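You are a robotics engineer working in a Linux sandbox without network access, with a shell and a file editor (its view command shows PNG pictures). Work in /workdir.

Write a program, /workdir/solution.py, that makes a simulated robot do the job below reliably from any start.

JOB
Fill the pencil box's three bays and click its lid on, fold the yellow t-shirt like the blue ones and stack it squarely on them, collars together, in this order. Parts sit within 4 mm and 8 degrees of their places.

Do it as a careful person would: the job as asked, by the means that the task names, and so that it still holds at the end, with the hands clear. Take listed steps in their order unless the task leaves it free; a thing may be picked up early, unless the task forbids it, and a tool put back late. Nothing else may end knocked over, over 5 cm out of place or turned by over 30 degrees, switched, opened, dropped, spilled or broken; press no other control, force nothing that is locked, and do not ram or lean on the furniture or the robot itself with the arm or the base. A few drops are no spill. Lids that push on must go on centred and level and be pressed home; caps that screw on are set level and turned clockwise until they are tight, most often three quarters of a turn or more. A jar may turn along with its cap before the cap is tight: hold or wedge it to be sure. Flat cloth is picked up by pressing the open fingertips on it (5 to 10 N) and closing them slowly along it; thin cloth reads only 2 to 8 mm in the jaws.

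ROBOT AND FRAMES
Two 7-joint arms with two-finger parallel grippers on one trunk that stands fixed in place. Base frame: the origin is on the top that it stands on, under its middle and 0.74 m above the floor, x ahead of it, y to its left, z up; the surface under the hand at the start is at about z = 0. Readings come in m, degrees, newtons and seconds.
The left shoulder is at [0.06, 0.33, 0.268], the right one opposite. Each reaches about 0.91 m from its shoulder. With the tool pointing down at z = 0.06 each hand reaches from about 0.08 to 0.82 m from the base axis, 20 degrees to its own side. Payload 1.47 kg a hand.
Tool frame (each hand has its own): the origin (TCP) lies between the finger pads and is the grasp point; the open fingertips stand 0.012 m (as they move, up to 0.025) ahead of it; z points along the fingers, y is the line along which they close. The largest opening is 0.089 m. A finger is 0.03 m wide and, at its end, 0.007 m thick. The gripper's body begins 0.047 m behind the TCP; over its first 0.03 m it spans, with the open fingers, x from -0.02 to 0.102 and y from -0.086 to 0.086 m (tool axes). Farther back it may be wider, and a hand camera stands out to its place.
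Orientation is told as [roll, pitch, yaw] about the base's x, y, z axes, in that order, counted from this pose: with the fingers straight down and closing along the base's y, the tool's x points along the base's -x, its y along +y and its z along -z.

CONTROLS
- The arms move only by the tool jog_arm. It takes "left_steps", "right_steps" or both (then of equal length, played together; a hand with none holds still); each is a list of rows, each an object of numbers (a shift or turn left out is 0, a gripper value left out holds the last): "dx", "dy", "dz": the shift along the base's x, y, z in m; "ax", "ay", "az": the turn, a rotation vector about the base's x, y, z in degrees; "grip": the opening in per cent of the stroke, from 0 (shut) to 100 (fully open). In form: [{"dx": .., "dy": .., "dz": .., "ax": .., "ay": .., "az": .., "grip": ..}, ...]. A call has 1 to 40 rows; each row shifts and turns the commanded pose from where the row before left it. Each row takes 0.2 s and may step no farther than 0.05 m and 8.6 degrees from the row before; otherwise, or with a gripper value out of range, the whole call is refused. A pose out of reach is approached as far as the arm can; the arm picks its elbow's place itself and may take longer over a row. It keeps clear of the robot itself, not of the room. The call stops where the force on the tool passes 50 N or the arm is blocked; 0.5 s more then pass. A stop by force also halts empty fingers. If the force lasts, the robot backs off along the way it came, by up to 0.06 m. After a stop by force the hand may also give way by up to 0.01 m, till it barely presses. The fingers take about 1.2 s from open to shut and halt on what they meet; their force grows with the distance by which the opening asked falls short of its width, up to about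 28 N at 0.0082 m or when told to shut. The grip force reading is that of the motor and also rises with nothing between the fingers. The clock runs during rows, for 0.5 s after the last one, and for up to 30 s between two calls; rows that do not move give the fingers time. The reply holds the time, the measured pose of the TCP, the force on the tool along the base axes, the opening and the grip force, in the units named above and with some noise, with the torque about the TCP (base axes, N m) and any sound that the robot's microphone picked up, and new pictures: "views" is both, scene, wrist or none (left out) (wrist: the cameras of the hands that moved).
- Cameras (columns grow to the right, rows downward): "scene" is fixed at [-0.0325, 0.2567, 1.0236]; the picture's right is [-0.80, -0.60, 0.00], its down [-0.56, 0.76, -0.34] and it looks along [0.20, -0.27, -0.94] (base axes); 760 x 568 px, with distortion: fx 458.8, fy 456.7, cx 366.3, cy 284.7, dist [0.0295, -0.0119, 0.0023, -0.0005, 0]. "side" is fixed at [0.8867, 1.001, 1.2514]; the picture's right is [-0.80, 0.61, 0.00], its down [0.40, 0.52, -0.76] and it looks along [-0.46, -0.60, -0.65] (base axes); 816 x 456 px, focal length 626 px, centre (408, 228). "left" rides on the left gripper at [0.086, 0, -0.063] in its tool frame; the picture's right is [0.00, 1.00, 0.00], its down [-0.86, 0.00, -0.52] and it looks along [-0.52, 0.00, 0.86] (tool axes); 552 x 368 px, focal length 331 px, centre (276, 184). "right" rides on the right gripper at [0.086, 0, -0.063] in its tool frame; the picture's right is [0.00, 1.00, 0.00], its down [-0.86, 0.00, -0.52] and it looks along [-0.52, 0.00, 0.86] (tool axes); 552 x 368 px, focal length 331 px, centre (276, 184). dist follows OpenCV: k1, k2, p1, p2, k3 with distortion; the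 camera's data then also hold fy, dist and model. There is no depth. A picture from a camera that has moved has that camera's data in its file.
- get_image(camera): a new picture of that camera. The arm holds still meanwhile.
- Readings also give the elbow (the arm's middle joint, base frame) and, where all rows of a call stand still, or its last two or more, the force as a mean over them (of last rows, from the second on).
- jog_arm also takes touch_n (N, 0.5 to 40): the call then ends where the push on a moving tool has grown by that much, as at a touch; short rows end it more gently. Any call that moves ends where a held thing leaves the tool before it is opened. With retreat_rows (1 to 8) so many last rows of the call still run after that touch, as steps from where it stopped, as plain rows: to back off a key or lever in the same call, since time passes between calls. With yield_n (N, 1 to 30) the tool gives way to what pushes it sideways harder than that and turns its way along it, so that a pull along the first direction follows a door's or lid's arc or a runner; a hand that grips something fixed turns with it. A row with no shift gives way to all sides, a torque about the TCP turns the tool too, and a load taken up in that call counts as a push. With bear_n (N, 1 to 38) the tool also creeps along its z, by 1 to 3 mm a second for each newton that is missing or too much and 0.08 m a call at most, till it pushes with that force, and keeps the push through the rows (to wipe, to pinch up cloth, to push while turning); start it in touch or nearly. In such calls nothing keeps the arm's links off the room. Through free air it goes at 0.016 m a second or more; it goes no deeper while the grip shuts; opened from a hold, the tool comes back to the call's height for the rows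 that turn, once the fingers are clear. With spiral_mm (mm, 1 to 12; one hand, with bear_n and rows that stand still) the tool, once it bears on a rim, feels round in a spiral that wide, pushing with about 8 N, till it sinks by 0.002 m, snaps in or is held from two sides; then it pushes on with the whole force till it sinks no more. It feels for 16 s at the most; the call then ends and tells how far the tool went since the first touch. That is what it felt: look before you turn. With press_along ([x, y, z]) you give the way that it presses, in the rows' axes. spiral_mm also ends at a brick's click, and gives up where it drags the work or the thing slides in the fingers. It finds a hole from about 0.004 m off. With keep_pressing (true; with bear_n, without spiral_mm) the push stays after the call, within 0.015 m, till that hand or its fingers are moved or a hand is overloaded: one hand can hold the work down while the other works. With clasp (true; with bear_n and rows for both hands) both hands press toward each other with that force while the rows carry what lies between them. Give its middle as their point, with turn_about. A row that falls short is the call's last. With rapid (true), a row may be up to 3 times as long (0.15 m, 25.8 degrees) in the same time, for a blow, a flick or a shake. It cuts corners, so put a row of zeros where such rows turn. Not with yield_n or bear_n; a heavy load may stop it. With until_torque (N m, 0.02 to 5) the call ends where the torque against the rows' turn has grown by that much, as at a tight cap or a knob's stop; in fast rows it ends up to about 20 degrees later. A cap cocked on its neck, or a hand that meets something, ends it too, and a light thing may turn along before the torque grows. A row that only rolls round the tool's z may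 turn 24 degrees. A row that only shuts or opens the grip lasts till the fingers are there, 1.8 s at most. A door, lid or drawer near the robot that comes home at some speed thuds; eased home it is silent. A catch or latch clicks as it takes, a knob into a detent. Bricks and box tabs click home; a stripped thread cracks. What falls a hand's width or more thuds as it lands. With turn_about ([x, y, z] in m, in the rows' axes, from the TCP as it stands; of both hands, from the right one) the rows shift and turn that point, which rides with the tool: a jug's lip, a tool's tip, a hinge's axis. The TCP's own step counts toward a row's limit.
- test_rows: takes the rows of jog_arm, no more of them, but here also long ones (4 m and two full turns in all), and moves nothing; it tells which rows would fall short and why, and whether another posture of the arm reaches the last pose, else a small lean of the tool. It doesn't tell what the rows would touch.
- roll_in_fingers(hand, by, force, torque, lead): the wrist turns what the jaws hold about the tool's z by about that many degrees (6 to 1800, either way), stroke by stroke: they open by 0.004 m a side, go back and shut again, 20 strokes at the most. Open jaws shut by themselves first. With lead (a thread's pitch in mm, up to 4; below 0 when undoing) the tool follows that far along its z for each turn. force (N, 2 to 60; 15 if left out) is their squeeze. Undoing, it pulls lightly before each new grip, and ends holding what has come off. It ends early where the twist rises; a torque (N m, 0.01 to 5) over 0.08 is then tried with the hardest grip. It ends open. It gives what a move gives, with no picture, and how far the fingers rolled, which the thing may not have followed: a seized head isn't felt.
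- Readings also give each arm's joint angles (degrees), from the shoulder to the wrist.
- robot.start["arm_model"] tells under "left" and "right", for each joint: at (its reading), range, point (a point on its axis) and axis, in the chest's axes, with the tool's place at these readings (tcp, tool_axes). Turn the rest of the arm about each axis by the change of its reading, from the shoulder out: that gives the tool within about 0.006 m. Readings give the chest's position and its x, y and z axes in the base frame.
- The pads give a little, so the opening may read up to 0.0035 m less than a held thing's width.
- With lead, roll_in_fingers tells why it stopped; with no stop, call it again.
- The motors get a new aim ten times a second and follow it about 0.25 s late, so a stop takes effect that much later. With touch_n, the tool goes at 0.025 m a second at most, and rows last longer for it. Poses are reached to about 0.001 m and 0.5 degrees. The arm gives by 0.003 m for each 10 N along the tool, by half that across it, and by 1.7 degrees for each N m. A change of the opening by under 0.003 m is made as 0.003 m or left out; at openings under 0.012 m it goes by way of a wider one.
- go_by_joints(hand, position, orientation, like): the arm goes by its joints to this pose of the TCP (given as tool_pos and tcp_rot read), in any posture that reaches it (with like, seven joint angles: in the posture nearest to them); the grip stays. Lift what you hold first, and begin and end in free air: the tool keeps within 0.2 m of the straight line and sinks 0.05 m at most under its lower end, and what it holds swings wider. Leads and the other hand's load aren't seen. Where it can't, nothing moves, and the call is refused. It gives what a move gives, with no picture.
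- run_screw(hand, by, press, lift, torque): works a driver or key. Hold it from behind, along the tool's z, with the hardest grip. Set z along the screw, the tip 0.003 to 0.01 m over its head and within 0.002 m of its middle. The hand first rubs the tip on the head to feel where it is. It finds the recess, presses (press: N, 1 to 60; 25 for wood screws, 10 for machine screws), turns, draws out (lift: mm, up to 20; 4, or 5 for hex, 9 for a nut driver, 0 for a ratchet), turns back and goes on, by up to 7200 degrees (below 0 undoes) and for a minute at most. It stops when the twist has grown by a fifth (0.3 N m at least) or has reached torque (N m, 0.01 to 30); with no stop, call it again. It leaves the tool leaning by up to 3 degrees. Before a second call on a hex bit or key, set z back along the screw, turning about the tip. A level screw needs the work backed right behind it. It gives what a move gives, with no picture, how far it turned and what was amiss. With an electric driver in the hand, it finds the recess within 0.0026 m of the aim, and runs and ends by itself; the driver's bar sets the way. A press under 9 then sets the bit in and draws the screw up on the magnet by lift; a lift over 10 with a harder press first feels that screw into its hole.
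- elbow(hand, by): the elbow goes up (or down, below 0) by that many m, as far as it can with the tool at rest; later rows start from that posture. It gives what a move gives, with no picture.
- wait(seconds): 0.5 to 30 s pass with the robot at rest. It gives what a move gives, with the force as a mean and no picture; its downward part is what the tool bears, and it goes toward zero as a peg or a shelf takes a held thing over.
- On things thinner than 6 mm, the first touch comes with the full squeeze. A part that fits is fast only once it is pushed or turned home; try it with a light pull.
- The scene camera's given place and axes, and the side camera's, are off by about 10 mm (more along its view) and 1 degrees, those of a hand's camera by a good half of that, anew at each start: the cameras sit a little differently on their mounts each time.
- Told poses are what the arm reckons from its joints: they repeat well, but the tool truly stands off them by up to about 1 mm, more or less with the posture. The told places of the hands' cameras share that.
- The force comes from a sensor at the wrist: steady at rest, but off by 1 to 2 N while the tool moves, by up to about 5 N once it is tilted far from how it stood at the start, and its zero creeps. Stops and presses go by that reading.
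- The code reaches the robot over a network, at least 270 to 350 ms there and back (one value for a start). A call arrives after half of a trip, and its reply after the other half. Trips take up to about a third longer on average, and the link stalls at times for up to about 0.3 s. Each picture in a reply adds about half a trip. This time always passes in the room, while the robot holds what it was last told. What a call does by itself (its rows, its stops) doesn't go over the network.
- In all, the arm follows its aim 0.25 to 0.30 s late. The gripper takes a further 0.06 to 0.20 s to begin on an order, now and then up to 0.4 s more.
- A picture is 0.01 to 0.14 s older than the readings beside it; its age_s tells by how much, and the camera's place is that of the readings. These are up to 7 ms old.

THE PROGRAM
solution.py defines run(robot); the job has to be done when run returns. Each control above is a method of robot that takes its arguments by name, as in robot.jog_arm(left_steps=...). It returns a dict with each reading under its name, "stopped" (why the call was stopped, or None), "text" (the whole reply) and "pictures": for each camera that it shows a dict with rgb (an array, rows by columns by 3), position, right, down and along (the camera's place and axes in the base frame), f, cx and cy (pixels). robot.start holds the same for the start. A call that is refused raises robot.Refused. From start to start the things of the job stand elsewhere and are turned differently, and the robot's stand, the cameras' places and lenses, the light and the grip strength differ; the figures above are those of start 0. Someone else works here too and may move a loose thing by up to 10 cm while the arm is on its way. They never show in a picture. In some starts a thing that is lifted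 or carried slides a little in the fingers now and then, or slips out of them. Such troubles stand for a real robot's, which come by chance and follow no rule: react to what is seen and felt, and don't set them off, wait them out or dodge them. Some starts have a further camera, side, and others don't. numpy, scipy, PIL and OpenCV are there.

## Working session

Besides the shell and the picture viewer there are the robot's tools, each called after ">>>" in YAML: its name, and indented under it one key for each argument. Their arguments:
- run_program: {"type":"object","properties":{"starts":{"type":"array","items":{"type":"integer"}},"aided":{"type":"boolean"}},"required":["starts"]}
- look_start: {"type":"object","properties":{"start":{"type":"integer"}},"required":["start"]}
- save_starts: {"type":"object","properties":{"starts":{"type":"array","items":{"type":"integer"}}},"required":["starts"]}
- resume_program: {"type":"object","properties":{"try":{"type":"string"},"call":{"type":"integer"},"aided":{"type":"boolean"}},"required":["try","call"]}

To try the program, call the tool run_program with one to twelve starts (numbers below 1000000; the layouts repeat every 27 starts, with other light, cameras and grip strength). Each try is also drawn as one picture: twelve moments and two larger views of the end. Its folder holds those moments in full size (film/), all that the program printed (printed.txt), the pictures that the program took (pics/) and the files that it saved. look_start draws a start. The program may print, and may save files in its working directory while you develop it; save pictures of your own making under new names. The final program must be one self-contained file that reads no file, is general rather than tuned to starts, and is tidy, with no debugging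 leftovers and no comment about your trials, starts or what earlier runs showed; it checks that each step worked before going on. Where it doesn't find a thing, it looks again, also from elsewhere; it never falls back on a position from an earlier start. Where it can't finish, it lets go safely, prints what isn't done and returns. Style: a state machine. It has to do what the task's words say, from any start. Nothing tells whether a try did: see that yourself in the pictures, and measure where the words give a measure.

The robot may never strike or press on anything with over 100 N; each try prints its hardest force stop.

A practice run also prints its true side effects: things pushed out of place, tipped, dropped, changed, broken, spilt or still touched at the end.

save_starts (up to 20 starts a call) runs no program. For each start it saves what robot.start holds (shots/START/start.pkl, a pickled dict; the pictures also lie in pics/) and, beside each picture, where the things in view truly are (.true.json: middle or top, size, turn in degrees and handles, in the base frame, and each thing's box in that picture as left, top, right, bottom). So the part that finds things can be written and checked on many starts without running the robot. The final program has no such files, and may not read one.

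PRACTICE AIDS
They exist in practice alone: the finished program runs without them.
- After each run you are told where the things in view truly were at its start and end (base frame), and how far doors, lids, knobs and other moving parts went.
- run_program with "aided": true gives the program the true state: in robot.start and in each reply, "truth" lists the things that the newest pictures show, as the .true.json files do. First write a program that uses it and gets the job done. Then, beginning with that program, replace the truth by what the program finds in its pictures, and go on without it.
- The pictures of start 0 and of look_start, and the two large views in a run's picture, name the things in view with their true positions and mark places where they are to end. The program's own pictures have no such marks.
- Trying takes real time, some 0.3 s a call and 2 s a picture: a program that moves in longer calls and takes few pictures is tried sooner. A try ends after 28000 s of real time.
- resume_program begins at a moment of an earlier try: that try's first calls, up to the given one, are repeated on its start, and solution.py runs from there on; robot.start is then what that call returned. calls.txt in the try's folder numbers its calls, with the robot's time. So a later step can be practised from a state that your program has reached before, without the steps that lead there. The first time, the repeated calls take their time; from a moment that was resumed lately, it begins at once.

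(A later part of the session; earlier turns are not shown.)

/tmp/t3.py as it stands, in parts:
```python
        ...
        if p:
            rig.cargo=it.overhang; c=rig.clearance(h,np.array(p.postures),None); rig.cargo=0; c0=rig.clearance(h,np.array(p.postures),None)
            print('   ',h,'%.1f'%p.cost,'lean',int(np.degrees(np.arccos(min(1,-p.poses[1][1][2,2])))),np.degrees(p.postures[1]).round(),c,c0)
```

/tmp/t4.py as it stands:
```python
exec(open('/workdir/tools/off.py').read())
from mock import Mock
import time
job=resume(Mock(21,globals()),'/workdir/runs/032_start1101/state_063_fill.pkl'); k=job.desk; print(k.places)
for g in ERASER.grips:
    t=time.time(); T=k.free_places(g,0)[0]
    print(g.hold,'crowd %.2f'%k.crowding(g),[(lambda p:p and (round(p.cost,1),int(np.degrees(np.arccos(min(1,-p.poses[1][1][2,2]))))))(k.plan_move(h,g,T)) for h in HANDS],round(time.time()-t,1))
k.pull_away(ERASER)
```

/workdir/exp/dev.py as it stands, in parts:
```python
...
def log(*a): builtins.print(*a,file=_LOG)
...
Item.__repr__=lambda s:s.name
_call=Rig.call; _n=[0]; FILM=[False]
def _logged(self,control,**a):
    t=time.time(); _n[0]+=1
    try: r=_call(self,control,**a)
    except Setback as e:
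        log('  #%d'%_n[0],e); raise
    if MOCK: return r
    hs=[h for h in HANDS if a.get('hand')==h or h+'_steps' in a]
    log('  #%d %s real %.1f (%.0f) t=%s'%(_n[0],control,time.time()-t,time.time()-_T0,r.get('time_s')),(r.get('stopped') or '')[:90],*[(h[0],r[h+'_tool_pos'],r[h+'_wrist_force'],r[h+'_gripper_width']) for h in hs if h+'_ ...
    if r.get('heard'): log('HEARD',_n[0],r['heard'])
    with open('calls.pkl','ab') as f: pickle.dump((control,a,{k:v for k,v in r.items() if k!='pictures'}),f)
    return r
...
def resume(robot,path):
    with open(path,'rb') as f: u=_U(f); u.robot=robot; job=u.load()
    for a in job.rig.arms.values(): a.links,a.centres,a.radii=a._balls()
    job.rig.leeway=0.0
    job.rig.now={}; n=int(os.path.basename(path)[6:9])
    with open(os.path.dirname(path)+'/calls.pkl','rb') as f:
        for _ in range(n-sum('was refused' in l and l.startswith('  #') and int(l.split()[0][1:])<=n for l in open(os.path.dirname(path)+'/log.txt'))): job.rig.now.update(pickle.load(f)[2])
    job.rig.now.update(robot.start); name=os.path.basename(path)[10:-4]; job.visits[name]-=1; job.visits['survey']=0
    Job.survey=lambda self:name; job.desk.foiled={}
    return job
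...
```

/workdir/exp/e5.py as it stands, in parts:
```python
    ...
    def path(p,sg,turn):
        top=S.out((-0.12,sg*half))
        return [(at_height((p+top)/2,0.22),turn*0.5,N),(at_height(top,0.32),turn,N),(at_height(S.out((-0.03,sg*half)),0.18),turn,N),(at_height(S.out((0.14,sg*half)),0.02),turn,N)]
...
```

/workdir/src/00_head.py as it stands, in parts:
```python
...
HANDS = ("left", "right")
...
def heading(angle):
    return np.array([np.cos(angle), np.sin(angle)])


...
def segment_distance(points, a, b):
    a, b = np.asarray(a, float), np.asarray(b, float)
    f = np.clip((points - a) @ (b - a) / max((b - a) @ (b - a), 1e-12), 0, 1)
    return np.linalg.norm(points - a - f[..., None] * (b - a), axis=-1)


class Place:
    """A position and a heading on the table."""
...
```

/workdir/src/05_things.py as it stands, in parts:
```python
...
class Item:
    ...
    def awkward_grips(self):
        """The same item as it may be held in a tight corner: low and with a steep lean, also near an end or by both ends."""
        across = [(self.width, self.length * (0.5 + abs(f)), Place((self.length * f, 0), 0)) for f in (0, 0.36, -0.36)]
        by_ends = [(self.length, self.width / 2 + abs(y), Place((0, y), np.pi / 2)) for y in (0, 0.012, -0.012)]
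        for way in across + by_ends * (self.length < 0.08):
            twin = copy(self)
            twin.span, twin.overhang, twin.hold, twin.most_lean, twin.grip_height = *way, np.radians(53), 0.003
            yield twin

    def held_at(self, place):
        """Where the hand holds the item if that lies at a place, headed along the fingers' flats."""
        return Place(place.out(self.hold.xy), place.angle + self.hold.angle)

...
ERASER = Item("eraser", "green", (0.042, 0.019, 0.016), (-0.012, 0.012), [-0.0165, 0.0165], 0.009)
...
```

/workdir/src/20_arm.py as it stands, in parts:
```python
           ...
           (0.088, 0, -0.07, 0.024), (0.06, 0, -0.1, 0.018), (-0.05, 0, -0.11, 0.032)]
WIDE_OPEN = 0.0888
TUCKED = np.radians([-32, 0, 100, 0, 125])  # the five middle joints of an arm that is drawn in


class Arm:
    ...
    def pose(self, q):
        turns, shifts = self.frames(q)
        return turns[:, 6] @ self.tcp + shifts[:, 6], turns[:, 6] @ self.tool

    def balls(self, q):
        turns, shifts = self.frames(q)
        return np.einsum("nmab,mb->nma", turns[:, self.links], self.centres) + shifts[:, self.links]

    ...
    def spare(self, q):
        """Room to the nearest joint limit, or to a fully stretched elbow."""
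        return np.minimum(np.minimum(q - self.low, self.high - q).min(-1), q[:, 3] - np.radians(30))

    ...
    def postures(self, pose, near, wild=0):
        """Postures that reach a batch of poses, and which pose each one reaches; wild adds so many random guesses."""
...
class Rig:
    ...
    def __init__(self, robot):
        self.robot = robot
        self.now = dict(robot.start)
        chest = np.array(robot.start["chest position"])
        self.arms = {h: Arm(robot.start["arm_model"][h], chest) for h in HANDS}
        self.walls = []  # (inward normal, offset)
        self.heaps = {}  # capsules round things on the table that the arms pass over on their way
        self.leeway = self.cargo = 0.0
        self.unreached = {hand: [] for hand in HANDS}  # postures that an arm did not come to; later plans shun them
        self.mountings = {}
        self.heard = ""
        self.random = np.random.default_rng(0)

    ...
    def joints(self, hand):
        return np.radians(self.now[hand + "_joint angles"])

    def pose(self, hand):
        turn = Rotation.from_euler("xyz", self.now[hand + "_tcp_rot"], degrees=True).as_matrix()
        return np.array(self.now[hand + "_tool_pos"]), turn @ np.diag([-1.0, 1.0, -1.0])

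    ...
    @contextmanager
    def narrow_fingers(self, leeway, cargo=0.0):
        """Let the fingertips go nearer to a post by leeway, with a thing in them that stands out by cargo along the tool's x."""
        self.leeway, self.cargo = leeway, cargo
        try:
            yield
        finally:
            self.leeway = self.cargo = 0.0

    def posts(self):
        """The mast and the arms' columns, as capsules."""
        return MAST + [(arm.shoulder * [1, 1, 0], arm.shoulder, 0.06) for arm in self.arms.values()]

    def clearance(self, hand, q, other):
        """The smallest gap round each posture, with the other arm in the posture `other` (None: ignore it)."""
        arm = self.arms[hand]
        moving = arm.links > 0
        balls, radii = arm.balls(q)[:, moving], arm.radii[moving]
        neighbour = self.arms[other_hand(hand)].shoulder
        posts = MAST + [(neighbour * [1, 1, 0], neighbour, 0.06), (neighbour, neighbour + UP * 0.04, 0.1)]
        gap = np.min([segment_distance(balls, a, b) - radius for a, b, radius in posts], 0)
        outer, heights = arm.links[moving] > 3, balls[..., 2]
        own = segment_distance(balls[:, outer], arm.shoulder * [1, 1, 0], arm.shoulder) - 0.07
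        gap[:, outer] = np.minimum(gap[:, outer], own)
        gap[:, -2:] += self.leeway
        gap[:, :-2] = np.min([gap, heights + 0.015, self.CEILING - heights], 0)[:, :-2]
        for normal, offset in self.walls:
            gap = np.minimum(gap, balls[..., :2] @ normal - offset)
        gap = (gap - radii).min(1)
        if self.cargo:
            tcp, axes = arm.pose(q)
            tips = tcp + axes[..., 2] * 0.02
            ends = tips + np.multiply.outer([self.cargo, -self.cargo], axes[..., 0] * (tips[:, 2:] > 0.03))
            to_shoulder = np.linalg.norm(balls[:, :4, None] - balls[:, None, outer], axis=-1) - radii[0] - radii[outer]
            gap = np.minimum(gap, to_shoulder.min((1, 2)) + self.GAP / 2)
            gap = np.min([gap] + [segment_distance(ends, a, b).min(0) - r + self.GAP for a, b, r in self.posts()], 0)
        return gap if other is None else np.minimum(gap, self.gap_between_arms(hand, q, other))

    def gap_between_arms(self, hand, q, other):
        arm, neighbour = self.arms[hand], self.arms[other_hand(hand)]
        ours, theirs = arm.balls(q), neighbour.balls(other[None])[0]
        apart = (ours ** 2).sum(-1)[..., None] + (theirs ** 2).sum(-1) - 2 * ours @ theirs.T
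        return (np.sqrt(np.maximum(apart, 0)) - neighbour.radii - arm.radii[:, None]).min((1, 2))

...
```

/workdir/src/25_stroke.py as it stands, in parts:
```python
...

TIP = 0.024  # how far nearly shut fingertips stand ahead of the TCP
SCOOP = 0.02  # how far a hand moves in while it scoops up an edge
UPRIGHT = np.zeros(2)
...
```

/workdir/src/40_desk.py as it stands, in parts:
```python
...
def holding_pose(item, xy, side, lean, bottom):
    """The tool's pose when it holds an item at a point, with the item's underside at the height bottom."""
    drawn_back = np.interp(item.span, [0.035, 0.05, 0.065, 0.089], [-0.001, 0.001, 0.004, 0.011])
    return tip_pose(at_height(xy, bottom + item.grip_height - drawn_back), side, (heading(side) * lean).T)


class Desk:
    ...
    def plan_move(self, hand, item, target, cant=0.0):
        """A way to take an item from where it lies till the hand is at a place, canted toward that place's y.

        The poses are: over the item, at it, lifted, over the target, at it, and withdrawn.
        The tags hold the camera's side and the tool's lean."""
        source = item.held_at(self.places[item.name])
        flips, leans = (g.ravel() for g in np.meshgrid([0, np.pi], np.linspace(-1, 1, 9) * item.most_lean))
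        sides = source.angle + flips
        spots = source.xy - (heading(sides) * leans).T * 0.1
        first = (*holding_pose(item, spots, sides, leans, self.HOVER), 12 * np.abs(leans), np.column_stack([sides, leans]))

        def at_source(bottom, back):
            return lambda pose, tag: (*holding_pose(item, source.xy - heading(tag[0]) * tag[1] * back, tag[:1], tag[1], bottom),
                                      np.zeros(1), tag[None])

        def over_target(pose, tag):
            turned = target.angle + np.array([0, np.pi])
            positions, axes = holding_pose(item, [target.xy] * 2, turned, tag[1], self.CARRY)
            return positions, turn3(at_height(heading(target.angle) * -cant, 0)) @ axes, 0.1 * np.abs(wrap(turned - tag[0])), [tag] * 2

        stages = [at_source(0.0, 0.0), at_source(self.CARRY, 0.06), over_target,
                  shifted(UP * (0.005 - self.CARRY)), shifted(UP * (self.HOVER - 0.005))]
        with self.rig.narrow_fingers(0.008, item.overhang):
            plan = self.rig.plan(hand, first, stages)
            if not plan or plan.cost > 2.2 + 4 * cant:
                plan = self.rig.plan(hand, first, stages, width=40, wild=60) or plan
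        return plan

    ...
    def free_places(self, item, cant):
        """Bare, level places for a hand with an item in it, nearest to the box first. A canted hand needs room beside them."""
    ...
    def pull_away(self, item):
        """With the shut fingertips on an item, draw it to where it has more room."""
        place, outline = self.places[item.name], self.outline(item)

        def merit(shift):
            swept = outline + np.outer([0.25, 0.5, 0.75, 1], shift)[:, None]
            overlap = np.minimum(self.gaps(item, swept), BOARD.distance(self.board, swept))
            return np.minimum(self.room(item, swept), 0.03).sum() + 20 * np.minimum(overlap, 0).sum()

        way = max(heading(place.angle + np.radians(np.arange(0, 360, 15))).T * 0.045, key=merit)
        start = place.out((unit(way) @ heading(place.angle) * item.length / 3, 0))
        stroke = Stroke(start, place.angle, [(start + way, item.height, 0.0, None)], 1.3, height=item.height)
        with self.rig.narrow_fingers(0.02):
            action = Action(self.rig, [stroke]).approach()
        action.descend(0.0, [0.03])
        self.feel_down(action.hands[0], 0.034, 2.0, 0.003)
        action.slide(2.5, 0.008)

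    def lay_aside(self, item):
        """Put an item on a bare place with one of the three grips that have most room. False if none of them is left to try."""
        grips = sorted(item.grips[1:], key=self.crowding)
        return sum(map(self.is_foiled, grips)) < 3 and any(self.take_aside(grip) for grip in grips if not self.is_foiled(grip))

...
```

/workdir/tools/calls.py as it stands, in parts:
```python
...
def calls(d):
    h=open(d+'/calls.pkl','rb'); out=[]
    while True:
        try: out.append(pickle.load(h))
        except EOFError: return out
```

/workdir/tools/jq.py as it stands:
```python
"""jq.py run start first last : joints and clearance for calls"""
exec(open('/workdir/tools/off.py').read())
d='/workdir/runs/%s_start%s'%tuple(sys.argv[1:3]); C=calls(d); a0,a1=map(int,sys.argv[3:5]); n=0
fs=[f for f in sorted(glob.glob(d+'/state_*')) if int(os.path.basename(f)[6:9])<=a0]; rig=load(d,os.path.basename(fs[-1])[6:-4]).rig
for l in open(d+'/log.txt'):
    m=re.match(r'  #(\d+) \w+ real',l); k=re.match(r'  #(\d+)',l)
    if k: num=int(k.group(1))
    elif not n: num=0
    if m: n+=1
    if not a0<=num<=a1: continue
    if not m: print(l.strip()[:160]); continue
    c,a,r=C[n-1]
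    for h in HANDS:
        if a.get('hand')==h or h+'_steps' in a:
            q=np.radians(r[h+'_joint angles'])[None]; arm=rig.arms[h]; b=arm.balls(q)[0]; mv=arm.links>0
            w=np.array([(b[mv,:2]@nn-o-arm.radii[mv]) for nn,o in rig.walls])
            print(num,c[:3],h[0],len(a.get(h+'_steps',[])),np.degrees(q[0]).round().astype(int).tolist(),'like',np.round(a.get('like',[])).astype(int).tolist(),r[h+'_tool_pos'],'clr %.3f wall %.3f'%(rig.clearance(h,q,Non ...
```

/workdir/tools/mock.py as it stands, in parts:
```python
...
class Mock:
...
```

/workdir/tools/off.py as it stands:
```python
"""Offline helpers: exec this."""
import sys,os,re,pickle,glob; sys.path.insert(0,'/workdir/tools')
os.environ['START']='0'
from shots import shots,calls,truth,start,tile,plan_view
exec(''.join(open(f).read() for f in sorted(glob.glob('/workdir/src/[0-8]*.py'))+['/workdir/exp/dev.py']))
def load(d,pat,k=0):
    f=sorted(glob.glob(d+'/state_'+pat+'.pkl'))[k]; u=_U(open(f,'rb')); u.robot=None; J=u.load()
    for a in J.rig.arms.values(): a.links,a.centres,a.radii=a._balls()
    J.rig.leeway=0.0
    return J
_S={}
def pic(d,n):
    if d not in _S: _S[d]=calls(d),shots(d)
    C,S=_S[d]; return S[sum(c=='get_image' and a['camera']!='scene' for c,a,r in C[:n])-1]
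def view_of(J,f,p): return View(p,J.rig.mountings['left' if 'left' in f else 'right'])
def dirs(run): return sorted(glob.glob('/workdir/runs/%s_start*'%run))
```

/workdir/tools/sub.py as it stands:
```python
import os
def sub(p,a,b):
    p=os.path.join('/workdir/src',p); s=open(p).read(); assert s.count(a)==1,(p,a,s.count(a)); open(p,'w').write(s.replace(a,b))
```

```bash
cd /workdir; python3 tools/jq.py 033 1101 2 40 2>&1 | cut -c1-170 | head -60; head -5 runs/033_start1101/log.txt | cut -c1-160
```

```text
2 go_ r 0 [42, -28, -20, 146, -10, 60, 45] like [44, -28, -22, 146, -12, 60, 46] [0.3692, -0.2178, 0.1992] clr 0.041 wall 0.041 (0, 22) sl 0.00 
3 go_ l 0 [-15, 12, 70, 82, 11, 108, -122] like [-16, 12, 71, 83, 11, 108, -121] [0.2831, -0.0271, 0.4081] clr 0.210 wall 0.211 (0, 18) sl 0.00 
4 jog l 1 [-15, 12, 70, 82, 11, 108, -122] like [] [0.2836, -0.0269, 0.4079] clr 0.210 wall 0.210 (0, 18) sl 0.00 
BOARD (0.201, -0.062, 136.0)
BENCH [0.392 0.366] 135.2
STATE fill 2 call 5 real 161 t 110.7
PLANS [('r', 6.4, 24, [48, 36])]
#6 go_by_joints was refused: it found no way there; nothing moved
7 go_ r 0 [35, -24, -18, 155, -6, 72, 25] like [36, -24, -20, 155, -7, 72, 26] [0.2622, -0.2688, 0.1305] clr 0.074 wall 0.074 (0, 16) sl 0.00 
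#8 go_by_joints was refused: it found no way there; nothing moved
9 jog r 4 [34, -21, -22, 162, -4, 83, 10] like [] [0.1579, -0.3012, 0.112] clr 0.011 wall 0.074 (0, 16) sl 0.00 a pose was out of reach
SETBACK fill a pose was out of reach
STATE overview 4 call 9 real 213 t 138.1
10 go_ l 0 [-15, 12, 70, 82, 11, 108, -122] like [-15, 12, 70, 82, 11, 108, -122] [0.2845, -0.0261, 0.4081] clr 0.210 wall 0.210 (0, 18) sl 0.00 
11 jog l 1 [-15, 12, 70, 82, 11, 108, -122] like [] [0.2844, -0.0262, 0.4081] clr 0.210 wall 0.210 (0, 18) sl 0.00 
BOARD (0.202, -0.062, 136.0)
BENCH [0.396 0.363] 135.8
STATE fill 3 call 12 real 219 t 140.4
PLANS [('r', 5.7, 24, [48, 36])]
#13 go_by_joints was refused: it found no way there; nothing moved
#14 go_by_joints was refused: it found no way there; nothing moved
15 go_ r 0 [24, -21, -11, 162, -2, 84, 6] like [25, -21, -12, 162, -2, 84, 6] [0.1576, -0.3018, 0.1143] clr 0.011 wall 0.081 (0, 16) sl 0.00 
#16 go_by_joints was refused: it found no way there; nothing moved
#17 go_by_joints was refused: it found no way there; nothing moved
#18 go_by_joints was refused: it found no way there; nothing moved
19 jog r 2 [24, -21, -11, 162, -2, 84, 6] like [] [0.1576, -0.3018, 0.1143] clr 0.011 wall 0.081 (0, 16) sl 0.00 
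#20 go_by_joints was refused: it found no way there; nothing moved
#21 go_by_joints was refused: it found no way there; nothing moved
#22 go_by_joints was refused: it found no way there; nothing moved
23 jog r 2 [24, -21, -11, 162, -2, 84, 6] like [] [0.1576, -0.3018, 0.1143] clr 0.011 wall 0.081 (0, 16) sl 0.00 
#24 go_by_joints was refused: it found no way there; nothing moved
#25 go_by_joints was refused: it found no way there; nothing moved
#26 go_by_joints was refused: it found no way there; nothing moved
27 jog r 2 [24, -21, -11, 162, -2, 84, 6] like [] [0.1576, -0.3018, 0.1143] clr 0.011 wall 0.081 (0, 16) sl 0.00 
#28 go_by_joints was refused: it found no way there; nothing moved
#29 go_by_joints was refused: it found no way there; nothing moved
#30 go_by_joints was refused: it found no way there; nothing moved
31 jog r 2 [24, -21, -11, 162, -2, 84, 6] like [] [0.1576, -0.3018, 0.1143] clr 0.011 wall 0.081 (0, 16) sl 0.00 
#32 go_by_joints was refused: it found no way there; nothing moved
#33 go_by_joints was refused: it found no way there; nothing moved
#34 go_by_joints was refused: it found no way there; nothing moved
35 jog r 2 [24, -21, -11, 162, -2, 84, 6] like [] [0.1576, -0.3018, 0.1143] clr 0.011 wall 0.081 (0, 16) sl 0.00 
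#36 go_by_joints was refused: it found no way there; nothing moved
#37 go_by_joints was refused: it found no way there; nothing moved
#38 go_by_joints was refused: it found no way there; nothing moved
39 jog r 2 [24, -21, -11, 162, -2, 84, 6] like [] [0.1576, -0.3018, 0.1143] clr 0.011 wall 0.081 (0, 16) sl 0.00 
#40 go_by_joints was refused: it found no way there; nothing moved
  #1 jog_arm real 2.5 (150) t=105.3  ('r', [0.2077, -0.2638, 0.1138], [1.3, -0.8, 1.1], 0.0248)
STATE overview 3 call 1 real 150 t 105.3
  #2 go_by_joints real 3.1 (154) t=107.9  ('r', [0.3692, -0.2178, 0.1992], [-0.2, -0.1, 0.5], 0.0248)
  #3 go_by_joints real 3.0 (157) t=109.6  ('l', [0.2831, -0.0271, 0.4081], [0.4, 0.2, 0.2], 0.0888)
  #4 jog_arm real 1.3 (158) t=110.7  ('l', [0.2836, -0.0269, 0.4079], [0.3, 0.4, -0.1], 0.0888)
```

```bash
cd /workdir && cat > /tmp/c.py <<'E'
exec(open('/workdir/tools/off.py').read())
d='/workdir/runs/033_start1101'; C=calls(d)
ref=[int(l.split()[0][1:]) for l in open(d+'/log.txt') if l.startswith('  #') and 'was refused' in l]
for n in (9,19):
    c,a,r=C[n-1-sum(x<=n for x in ref)]; print(c,[{k:round(v,4) for k,v in row.items()} for row in a['right_steps']]); print(r['text'][:500])
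E
python3 /tmp/c.py; grep -v "^  #\|BOARD\|BENCH" runs/033_start1101/log.txt | cut -c1-70 | uniq -c | head -40
```

```text
jog_arm [{'dx': -0.03, 'dy': -0.0111, 'dz': -0.0094, 'ax': 0.435, 'ay': 6.448, 'az': 2.9774}, {'dx': -0.03, 'dy': -0.0095, 'dz': -0.0062, 'ax': 1.0321, 'ay': 6.4261, 'az': 2.6251}, {'dx': -0.0301, 'dy': -0.0083, 'dz': -0.0031, 'ax': 1.5476, 'ay': 6.4837, 'az': 2.3365}, {'dx': -0.0299, 'dy': -0.007, 'dz': -0.0001, 'ax': 2.0364, 'ay': 6.5156, 'az': 2.0061}]
time_s: 138.1
left_tool_pos: [0.2835, -0.0268, 0.408]
left_tcp_rot: [0.0, 26.8, -0.1]
left_wrist_force: [0.1, 0.6, 0.1]
left_wrist_torque: [-0.08, 0.0, 0.05]
left_gripper_width: 0.0888
left_grasp_force: 0.2
left_joint angles: [-14.9, 12.2, 70.3, 82.4, 11.1, 108.4, -121.5]
left_elbow: [0.1491, 0.3031, 0.5509]
right_tool_pos: [0.1579, -0.3012, 0.112]
right_tcp_rot: [2.1, -44.9, -171.8]
right_wrist_force: [1.3, -0.9, 1.3]
right_wrist_torque: [0.11, 0.02, -0.14]
right_gripper_width: 0.0248
right_gra
jog_arm [{'dx': -0.0012, 'dy': -0.0004, 'dz': 0.0006, 'ax': 0.1044, 'ay': 0.1897, 'az': 0.4803}, {'dx': -0.0011, 'dy': -0.0004, 'dz': 0.0, 'ax': 0.0775, 'ay': 0.259, 'az': 0.369}]
time_s: 167.0
left_tool_pos: [0.2844, -0.0262, 0.4081]
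left_tcp_rot: [0.0, 26.8, -0.1]
left_wrist_force: [0.3, 0.6, -0.1]
left_wrist_torque: [-0.09, 0.04, 0.05]
left_gripper_width: 0.0888
left_grasp_force: 0.0
left_joint angles: [-14.9, 12.3, 70.2, 82.4, 11.0, 108.4, -121.6]
left_elbow: [0.15, 0.3031, 0.5502]
right_tool_pos: [0.1576, -0.3018, 0.1143]
right_tcp_rot: [2.2, -44.8, -170.9]
right_wrist_force: [1.6, -0.7, 1.0]
right_wrist_torque: [0.09, 0.07, -0.13]
right_gripper_width: 0.0248
right_g
      1 STATE overview 3 call 1 real 150 t 105.3
      1 STATE fill 2 call 5 real 161 t 110.7
      1 PLANS [('r', 6.4, 24, [48, 36])]
      1 SETBACK fill a pose was out of reach
      1 STATE overview 4 call 9 real 213 t 138.1
      1 STATE fill 3 call 12 real 219 t 140.4
      1 PLANS [('r', 5.7, 24, [48, 36])]
      1 SETBACK fill the right arm did not come into its posture
      1 STATE overview 5 call 67 real 314 t 195.8
      1 STATE fill 4 call 70 real 320 t 198.2
      1 PLANS [('r', 5.6, 24, [48, 36])]
      1 SETBACK fill the right arm did not come into its posture
      1 STATE overview 6 call 111 real 423 t 252.9
      1 STATE fill 5 call 114 real 428 t 255.3
      1 PLANS [('r', 5.9, 24, [48, 36])]
      1 SETBACK fill the right arm did not come into its posture
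      1 STATE overview 7 call 166 real 531 t 312.1
      1 STATE fill 6 call 169 real 536 t 314.3
      1 PLANS [('r', 5.9, 24, [48, 36])]
      1 SETBACK fill the right arm did not come into its posture
      1 STATE overview 8 call 223 real 632 t 369.9
      1 STATE fill 7 call 226 real 637 t 372.2
      1 PLANS [('r', 5.8, 24, [48, 36])]
      1 SETBACK fill the right arm did not come into its posture
      1 STATE overview 9 call 280 real 730 t 427.5
      1 STATE fill 8 call 283 real 734 t 429.8
      1 PLANS [('r', 5.9, 24, [48, 36])]
      1 SETBACK fill the right arm did not come into its posture
      1 STATE overview 10 call 335 real 824 t 483.7
      1 STATE fill 9 call 338 real 829 t 486.0
      1 PLANS [('r', 5.7, 24, [48, 36])]
      1 SETBACK fill a pose was out of reach
      1 STATE overview 11 call 349 real 881 t 515.6
      1 STATE fill 10 call 352 real 888 t 518.0
      1 PLANS [('r', 5.9, 24, [48, 36])]
      1 SETBACK fill the right arm did not come into its posture
      1 STATE overview 12 call 405 real 980 t 573.3
      1 STATE fill 11 call 408 real 986 t 575.7
      1 PLANS [('r', 5.9, 24, [48, 36])]
      1 SETBACK fill the right arm did not come into its posture
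```

```bash
cd /workdir && cat > /tmp/c.py <<'E'
exec(open('/workdir/tools/off.py').read())
d='/workdir/runs/033_start1101'; C=calls(d)
ref=[int(l.split()[0][1:]) for l in open(d+'/log.txt') if l.startswith('  #') and 'was refused' in l]
c,a,r=C[9-1-sum(x<=9 for x in ref)]; print([l for l in r['text'].split('\n') if 'reach' in l])
J=load(d,'005_fill'); rig=J.rig; arm=rig.arms['right']; q=np.radians(r['right_joint angles'])[None]; b=arm.balls(q)[0]
print([(int(k),round(float(segment_distance(p,arm.shoulder*[1,1,0],arm.shoulder)-rr),3)) for k,p,rr in zip(arm.links,b,arm.radii) if k>3])
p,R=arm.pose(q); print(R[0], 'tip corners', [round(float(np.linalg.norm((p[0]+R[0]@[x,y,0.024]-arm.shoulder)[:2])),3) for x in (-.015,.015) for y in (-.015,.015)])
# nearest approaches of fingertips to any column in all runs
best=[]
for d in sorted(glob.glob('/workdir/runs/0[23]*_start*')):
    try: C=calls(d)
    except Exception: continue
    for h in HANDS:
        P=np.array([r[h+'_tool_pos'] for c,a,r in C if h+'_tool_pos' in r])
        if not len(P): continue
        for col,name in (((0.06,0.33),'left'),((0.06,-0.33),'right')):
            D=np.linalg.norm(P[:,:2]-col,axis=1)+(P[:,2]>0.25); k=D.argmin()
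            if D[k]<0.115: best.append((round(D[k],3),h,name,P[k,2],os.path.basename(d)))
for b in sorted(best)[:14]: print(b)
E
python3 /tmp/c.py;  grep -v "^  #\|BOARD\|BENCH" runs/033_start1101/log.txt | cut -c1-70 | grep -v STATE | sort | uniq -c | sort -rn | head
```

```text
["right hand out of reach, approached as far as the arm can: row 4 (row 4: the arm would meet the robot's body; short by 0.017 m and 4.0 degrees)"]
[(4, 0.192), (4, 0.187), (5, 0.226), (5, 0.194), (6, 0.112), (6, 0.196), (6, 0.189), (6, 0.15), (6, 0.115), (6, 0.137), (6, 0.128), (6, 0.115), (6, 0.107), (6, 0.086), (6, 0.081)]
[[ 0.7    0.168 -0.695]
 [ 0.1   -0.986 -0.137]
 [-0.707  0.027 -0.706]] tip corners [0.078, 0.073, 0.098, 0.094]
(0.089, 'left', 'left', 0.0624, '025_start66')
(0.095, 'left', 'left', 0.0543, '027_start66')
(0.099, 'right', 'right', 0.1237, '033_start1101')
(0.114, 'right', 'right', 0.0998, '032_start1101')
     28 SETBACK fill the right arm did not come into its posture
     15 PLANS [('r', 5.9, 24, [48, 36])]
      7 PLANS [('r', 5.7, 24, [48, 36])]
      6 SETBACK fill a pose was out of reach
      5 PLANS [('r', 5.8, 24, [48, 36])]
      3 PLANS [('r', 6.5, 24, [48, 36])]
      2 PLANS [('r', 6.4, 24, [48, 36])]
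      1 PLANS [('r', 6.0, 24, [48, 36])]
      1 PLANS [('r', 5.6, 24, [48, 36])]
```

```bash
cd /workdir && cat > /tmp/e.py <<'E'
import sys; sys.path.insert(0,'/workdir/tools')
from sub import sub
sub('20_arm.py','''        self.leeway = self.cargo = 0.0
        self.unreached''','''        self.cargo = None
        self.unreached''')
sub('20_arm.py','gap[:, -2:] += self.leeway','gap[:, -2:] += 0.0 if self.cargo is None else 0.02')
sub('20_arm.py','''    def narrow_fingers(self, leeway, cargo=0.0):
        """Let the fingertips go nearer to a post by leeway, with a thing in them that stands out by cargo along the tool's x."""
        self.leeway, self.cargo = leeway, cargo
        try:
            yield
        finally:
            self.leeway = self.cargo = 0.0
''','''    def narrow_fingers(self, cargo):
        """Plan for nearly shut fingers, which may go close to a post, with a thing that stands out by cargo along the tool's x."""
        self.cargo = cargo
        try:
            yield
        finally:
            self.cargo = None
''')
sub('20_arm.py','''        if self.cargo:
            tcp, axes = arm.pose(q)
            tips = tcp + axes[..., 2] * 0.02
            ends = tips + np.multiply.outer([self.cargo, -self.cargo], axes[..., 0] * (tips[:, 2:] > 0.03))
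            to_shoulder = np.linalg.norm(balls[:, :4, None] - balls[:, None, outer], axis=-1) - radii[0] - radii[outer]
            gap = np.minimum(gap, to_shoulder.min((1, 2)) + self.GAP / 2)
            gap = np.min([gap] + [segment_distance(ends, a, b).min(0) - r + self.GAP for a, b, r in self.posts()], 0)
''','''        if self.cargo is not None:
            to_shoulder = np.linalg.norm(balls[:, :4, None] - balls[:, None, outer], axis=-1) - radii[0] - radii[outer]
            gap = np.min([gap, to_shoulder.min((1, 2)) + self.GAP / 2, self.gap_at_fingertips(*arm.pose(q))], 0)
''')
sub('20_arm.py','''    def gap_between_arms(''','''    def gap_at_fingertips(self, tcp, axes):
        """The gap from the posts to the fingertips' corners, and to the ends of their cargo once that is off the table."""
        tips, ridge = tcp + axes[..., 2] * TIP, axes[..., 0]
        corners = tips + np.multiply.outer([0.014, -0.014], ridge)
        ends = tips + np.multiply.outer([self.cargo, -self.cargo], ridge * (tips[:, 2:] > 0.03))
        return np.min([segment_distance(points, a, b) - radius + allowance for a, b, radius in self.posts()
                       for points, allowance in ((corners, -0.002), (ends, self.GAP))], (0, 1))

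    def gap_between_arms(''')
sub('40_desk.py','narrow_fingers(0.008, item.overhang)','narrow_fingers(item.overhang)')
sub('40_desk.py','narrow_fingers(0.02)','narrow_fingers(0.0)')
sub('25_stroke.py','TIP = 0.024  # how far nearly shut fingertips stand ahead of the TCP\n','')
sub('20_arm.py','WIDE_OPEN = 0.0888\n','WIDE_OPEN = 0.0888\nTIP = 0.024  # how far nearly shut fingertips stand ahead of the TCP\n')
sub('05_things.py','''        by_ends = [(self.length, self.width / 2 + abs(y), Place((0, y), np.pi / 2)) for y in (0, 0.012, -0.012)]
        for way in across + by_ends * (self.length < 0.08):
''','''        by_ends = [(self.length, self.width / 2 + abs(y), Place((0, y), np.pi / 2)) for y in (0, 0.012, -0.012)]
        by_tips = [(self.width, self.length + 0.006, Place((way * (self.length / 2 + 0.006), 0), 0)) for way in (1, -1)]
        for way in across + by_ends * (self.length < 0.08) + by_tips:
''')
sub('05_things.py','''low and with a steep lean, also near an end or by both ends."""''','''low and with a steep lean; the last two only just catch an end."""''')
sub('40_desk.py','grips = sorted(item.grips[1:], key=self.crowding)','grips = sorted(item.grips[1:-2], key=self.crowding) + item.grips[-2:]')
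p='/workdir/exp/dev.py'; s=open(p).read()
s=s.replace("job.rig.leeway=0.0","job.rig.cargo=None")
s=s.replace("    t=time.time(); _n[0]+=1\n","    t=time.time(); _n[0]+=1\n    if _n[0]>MAXCALLS[0] or time.time()-_T0>MAXCALLS[1]: raise KeyError('practice limit')\n").replace("FILM=[False]","FILM=[False]; MAXCALLS=[800,4500]")
open(p,'w').write(s)
p='/workdir/tools/off.py'; s=open(p).read(); s=s.replace("J.rig.leeway=0.0","J.rig.cargo=None"); open(p,'w').write(s)
E
python3 /tmp/e.py; python3 /tmp/t4.py 2>&1 | grep -v "^ "; sed -i 's/rig.cargo=0;/rig.cargo=None;/' /tmp/t3.py; python3 /tmp/t3.py | cut -c1-120
```

```text
{'glue stick': (0.231, -0.084, 137.8), 'highlighter': (0.240, -0.021, 136.3), 'lid': (0.164, -0.102, 135.8), 'eraser': (0.125, -0.305, -14.0)}
(0.000, 0.000, 0.0) crowd 0.21 [None, None] 0.6
(0.000, 0.000, 0.0) crowd 0.21 [None, None] 0.6
(0.015, 0.000, 0.0) crowd 0.00 [None, None] 0.7
(-0.015, 0.000, 0.0) crowd 0.45 [None, None] 0.7
(0.000, 0.000, 90.0) crowd 0.40 [None, None] 0.7
(0.000, 0.012, 90.0) crowd 0.24 [None, None] 0.7
(0.000, -0.012, 90.0) crowd 0.50 [None, None] 0.7
(0.027, 0.000, 0.0) crowd 0.00 [None, None] 0.8
(-0.027, 0.000, 0.0) crowd 0.62 [None, None] 0.8
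Traceback (most recent call last):
Refusal: the hands cannot reach the work as it lies
21 (0.124, -0.304, -14.0) from column 0.069 axis vs radial -36 col wall 0.242
23 (0.101, 0.022, -116.8) from column 0.311 axis vs radial -34 col wall 0.709
22 (0.134, -0.196, 114.5) from column 0.153 axis vs radial 53 col wall 0.245
    left 4.2 lean 6 [ 99.  27. -16. 120.  11.  29.  10.] [0.019 0.019 0.022 0.076 0.071 0.086] [0.019 0.019 0.022 0.076 
    right 7.1 lean 13 [ 79.   4.  -0. 157. 165. -31. -22.] [0.035 0.023 0.032 0.021 0.02  0.023] [0.035 0.023 0.032 0.02
17 (0.255, 0.215, 38.0) from column 0.227 axis vs radial 69 col wall 0.575
    left 7.6 lean 26 [-58. -30.  77. 161.  56.  65.   7.] [0.108 0.051 0.083 0.029 0.029 0.019] [0.118 0.051 0.091 0.027
13 (0.347, 0.169, -159.5) from column 0.329 axis vs radial 50 col wall 0.580
    left 6.0 lean 26 [-32.  16.  51. 140.   6.  50.  36.] [0.126 0.051 0.091 0.048 0.048 0.048] [0.126 0.051 0.091 0.048
12 (0.116, 0.460, -180.0) from column 0.142 axis vs radial -67 col wall 0.580
    left 7.7 lean 27 [ -99.   37.   74.  159.  125.  -58. -150.] [0.044 0.017 0.04  0.087 0.056 0.072] [0.054 0.017 0.04
7 (0.139, -0.195, -159.5) from column 0.156 axis vs radial -39 col wall 0.243
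    left 4.2 lean 13 [ 50.  31.  30. 116.  -3.  35.  98.] [0.024 0.043 0.03  0.107 0.072 0.142] [0.024 0.043 0.03  0.107
    right 5.0 lean 20 [ 50. -26.  -1. 177.  13.  48.  19.] [0.062 0.035 0.061 0.103 0.068 0.138] [0.062 0.035 0.061 0.10
3 (0.216, -0.300, 116.5) from column 0.159 axis vs radial -74 col wall 0.243
    right 6.3 lean 20 [   9.    9.  -32.  157. -149.  -36.   12.] [0.041 0.019 0.032 0.106 0.071 0.141] [0.041 0.019 0.0
0 (0.230, -0.313, -16.0) from column 0.171 axis vs radial -22 col wall 0.247
    left 6.2 lean 6 [ 54.  60.  34.  66. -26.  66.  70.] [0.018 0.022 0.027 0.107 0.072 0.142] [0.018 0.022 0.027 0.107 
    right 4.6 lean 13 [-107.  -50.   91.  158. -120.  -60.  124.] [0.03  0.041 0.04  0.082 0.073 0.085] [0.063 0.041 0.0
```

```bash
cd /workdir && cat > /tmp/t5.py <<'E'
exec(open('/workdir/tools/off.py').read())
from mock import Mock
job=resume(Mock(21,globals()),'/workdir/runs/032_start1101/state_063_fill.pkl'); k=job.desk; rig=job.rig
g=ERASER.grips[-2]; src=g.held_at(k.places['eraser'])
for h in HANDS:
  for lean in (13,27,33,40,46,53):
    for flip in (0,1):
        P=holding_pose(g,src.xy[None],np.array([src.angle+flip*np.pi]),np.radians(-lean*(1-2*flip)),0.0)
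        q,_=rig.arms[h].postures(P,rig.joints(h),60)
        if not len(q): continue
        with rig.narrow_fingers(g.overhang):
            c=rig.clearance(h,q,None); sp=rig.arms[h].spare(q); j=np.argmax(np.minimum(c/0.012,sp/0.06))
            print(h,lean,flip,'clr %.3f spare %.2f tips %.3f'%(c[j],sp[j],rig.gap_at_fingertips(*P)[0]),np.degrees(q[j]).round())
E
python3 /tmp/t5.py
```

```text
left 13 0 clr -0.025 spare 0.07 tips 0.009 [-132. -112.  -53.   67. -113.  112.   92.]
left 13 1 clr -0.043 spare 0.72 tips 0.009 [  57.   58.   35.   71.  -20.   64. -106.]
left 27 0 clr 0.006 spare 0.44 tips 0.010 [62. 64. 23. 55.  3. 76. 60.]
left 27 1 clr -0.029 spare 0.00 tips 0.010 [ -93. -114.   30.   55.  175.  131. -120.]
left 33 0 clr 0.012 spare 0.06 tips 0.012 [-108. -113.    6.   43. -152.  127.   70.]
left 33 1 clr -0.019 spare 0.00 tips 0.012 [ -97. -109.   35.   44.  175.  129. -121.]
right 13 0 clr -0.035 spare 0.11 tips 0.009 [ -96.  -48.   79.  175. -121.  -54.  115.]
right 13 1 clr -0.053 spare 0.05 tips 0.009 [  81.   81.  -93.  178. -106.  -83.  -81.]
right 27 0 clr -0.004 spare 0.02 tips 0.010 [-27. -34.  37. 180.  30.  61.  -8.]
right 27 1 clr -0.039 spare 0.00 tips 0.010 [ -59. -116.   94.  172.   75.  135.  130.]
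right 33 0 clr 0.010 spare 0.11 tips 0.012 [ 144.   24. -139.  175.   25.   60.   -8.]
right 33 1 clr -0.029 spare 0.00 tips 0.012 [112. 118. -85. 166.  72. 139. 123.]
right 40 0 clr 0.013 spare 0.23 tips 0.013 [-70. -26.  76. 168.  33.  68. -17.]
right 40 1 clr -0.016 spare 0.00 tips 0.013 [105. 118. -83. 159.  68. 140. 117.]
right 46 0 clr 0.006 spare 0.29 tips 0.015 [ 49.  -2. -54. 164.   6.  62.   4.]
right 46 1 clr -0.003 spare 0.00 tips 0.015 [  60.   -2.  -65.  164.    6.   62. -175.]
right 53 0 clr -0.008 spare 0.42 tips 0.017 [-111.  -25.  112.  157.   28.   74.  -18.]
right 53 1 clr 0.005 spare 0.17 tips 0.017 [ 112.  -15. -122.  158.   -6.   67. -166.]
```

```bash
cd /workdir && python3 - <<'E'
import sys; sys.path.insert(0,'/workdir/tools')
from sub import sub
sub('05_things.py','self.length + 0.006, Place((way * (self.length / 2 + 0.006)','self.length + 0.008, Place((way * (self.length / 2 + 0.008)')
E
python3 /tmp/t4.py 2>&1 | grep "0.029"; cat >> /tmp/t5.py <<'E'
print()
for lean in (33,40):
  for bottom,back in ((0.075,0.1),(0.04,0.06),(0.02,0.03)):
    P=holding_pose(g,(src.xy+heading(src.angle)*np.radians(lean)*back)[None],np.array([src.angle]),np.radians(-lean),bottom); h='right'
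    q,_=rig.arms[h].postures(P,rig.joints(h),60)
    with rig.narrow_fingers(g.overhang):
        c=rig.clearance(h,q,None); sp=rig.arms[h].spare(q); j=np.argmax(np.minimum(c/0.012,sp/0.06))
        print(h,lean,bottom,'clr %.3f spare %.2f tips %.3f'%(c[j],sp[j],rig.gap_at_fingertips(*P)[0]),np.degrees(q[j]).round())
print([(T,[(lambda p:p and round(p.cost,1))(k.plan_move(h,g,T)) for h in HANDS]) for T in k.free_places(g,0)])
E
python3 /tmp/t5.py | tail -7
```

```text
(0.029, 0.000, 0.0) crowd 0.00 [None, None] 0.9
(-0.029, 0.000, 0.0) crowd 0.64 [None, None] 0.8
right 33 0.075 clr 0.016 spare 0.34 tips 0.051 [ 21. -26. -28. 161.  -5.  74.  16.]
right 33 0.04 clr 0.031 spare 0.27 tips 0.031 [-57. -37.  59. 166.  32.  76. -19.]
right 33 0.02 clr 0.017 spare 0.10 tips 0.017 [-169.   22.  164.  172.    0.   62.   11.]
right 40 0.075 clr -0.018 spare 0.48 tips 0.067 [ 57. -26. -64. 153. -12.  79.  24.]
right 40 0.04 clr 0.006 spare 0.36 tips 0.041 [-23. -11.  18. 160.   9.  70.   1.]
right 40 0.02 clr 0.023 spare 0.29 tips 0.023 [ 133.   14. -135.  165.   16.   67.   -4.]
[((0.247, 0.132, -134.2), [None, None]), ((0.338, -0.096, -134.2), [None, None]), ((0.461, -0.042, 45.7), [None, None]), ((0.409, -0.096, 45.7), [None, None]), ((0.339, -0.132, -134.2), [None, None]), ((0.176, 0.131, -44.2), [None, None]), ((0.286, -0.150, -134.2), [None, None]), ((0.193, 0.220, -134.2), [None, None]), ((0.234, -0.204, -134.2), [None, None]), ((0.181, -0.222, 135.8), [None, None])]
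```

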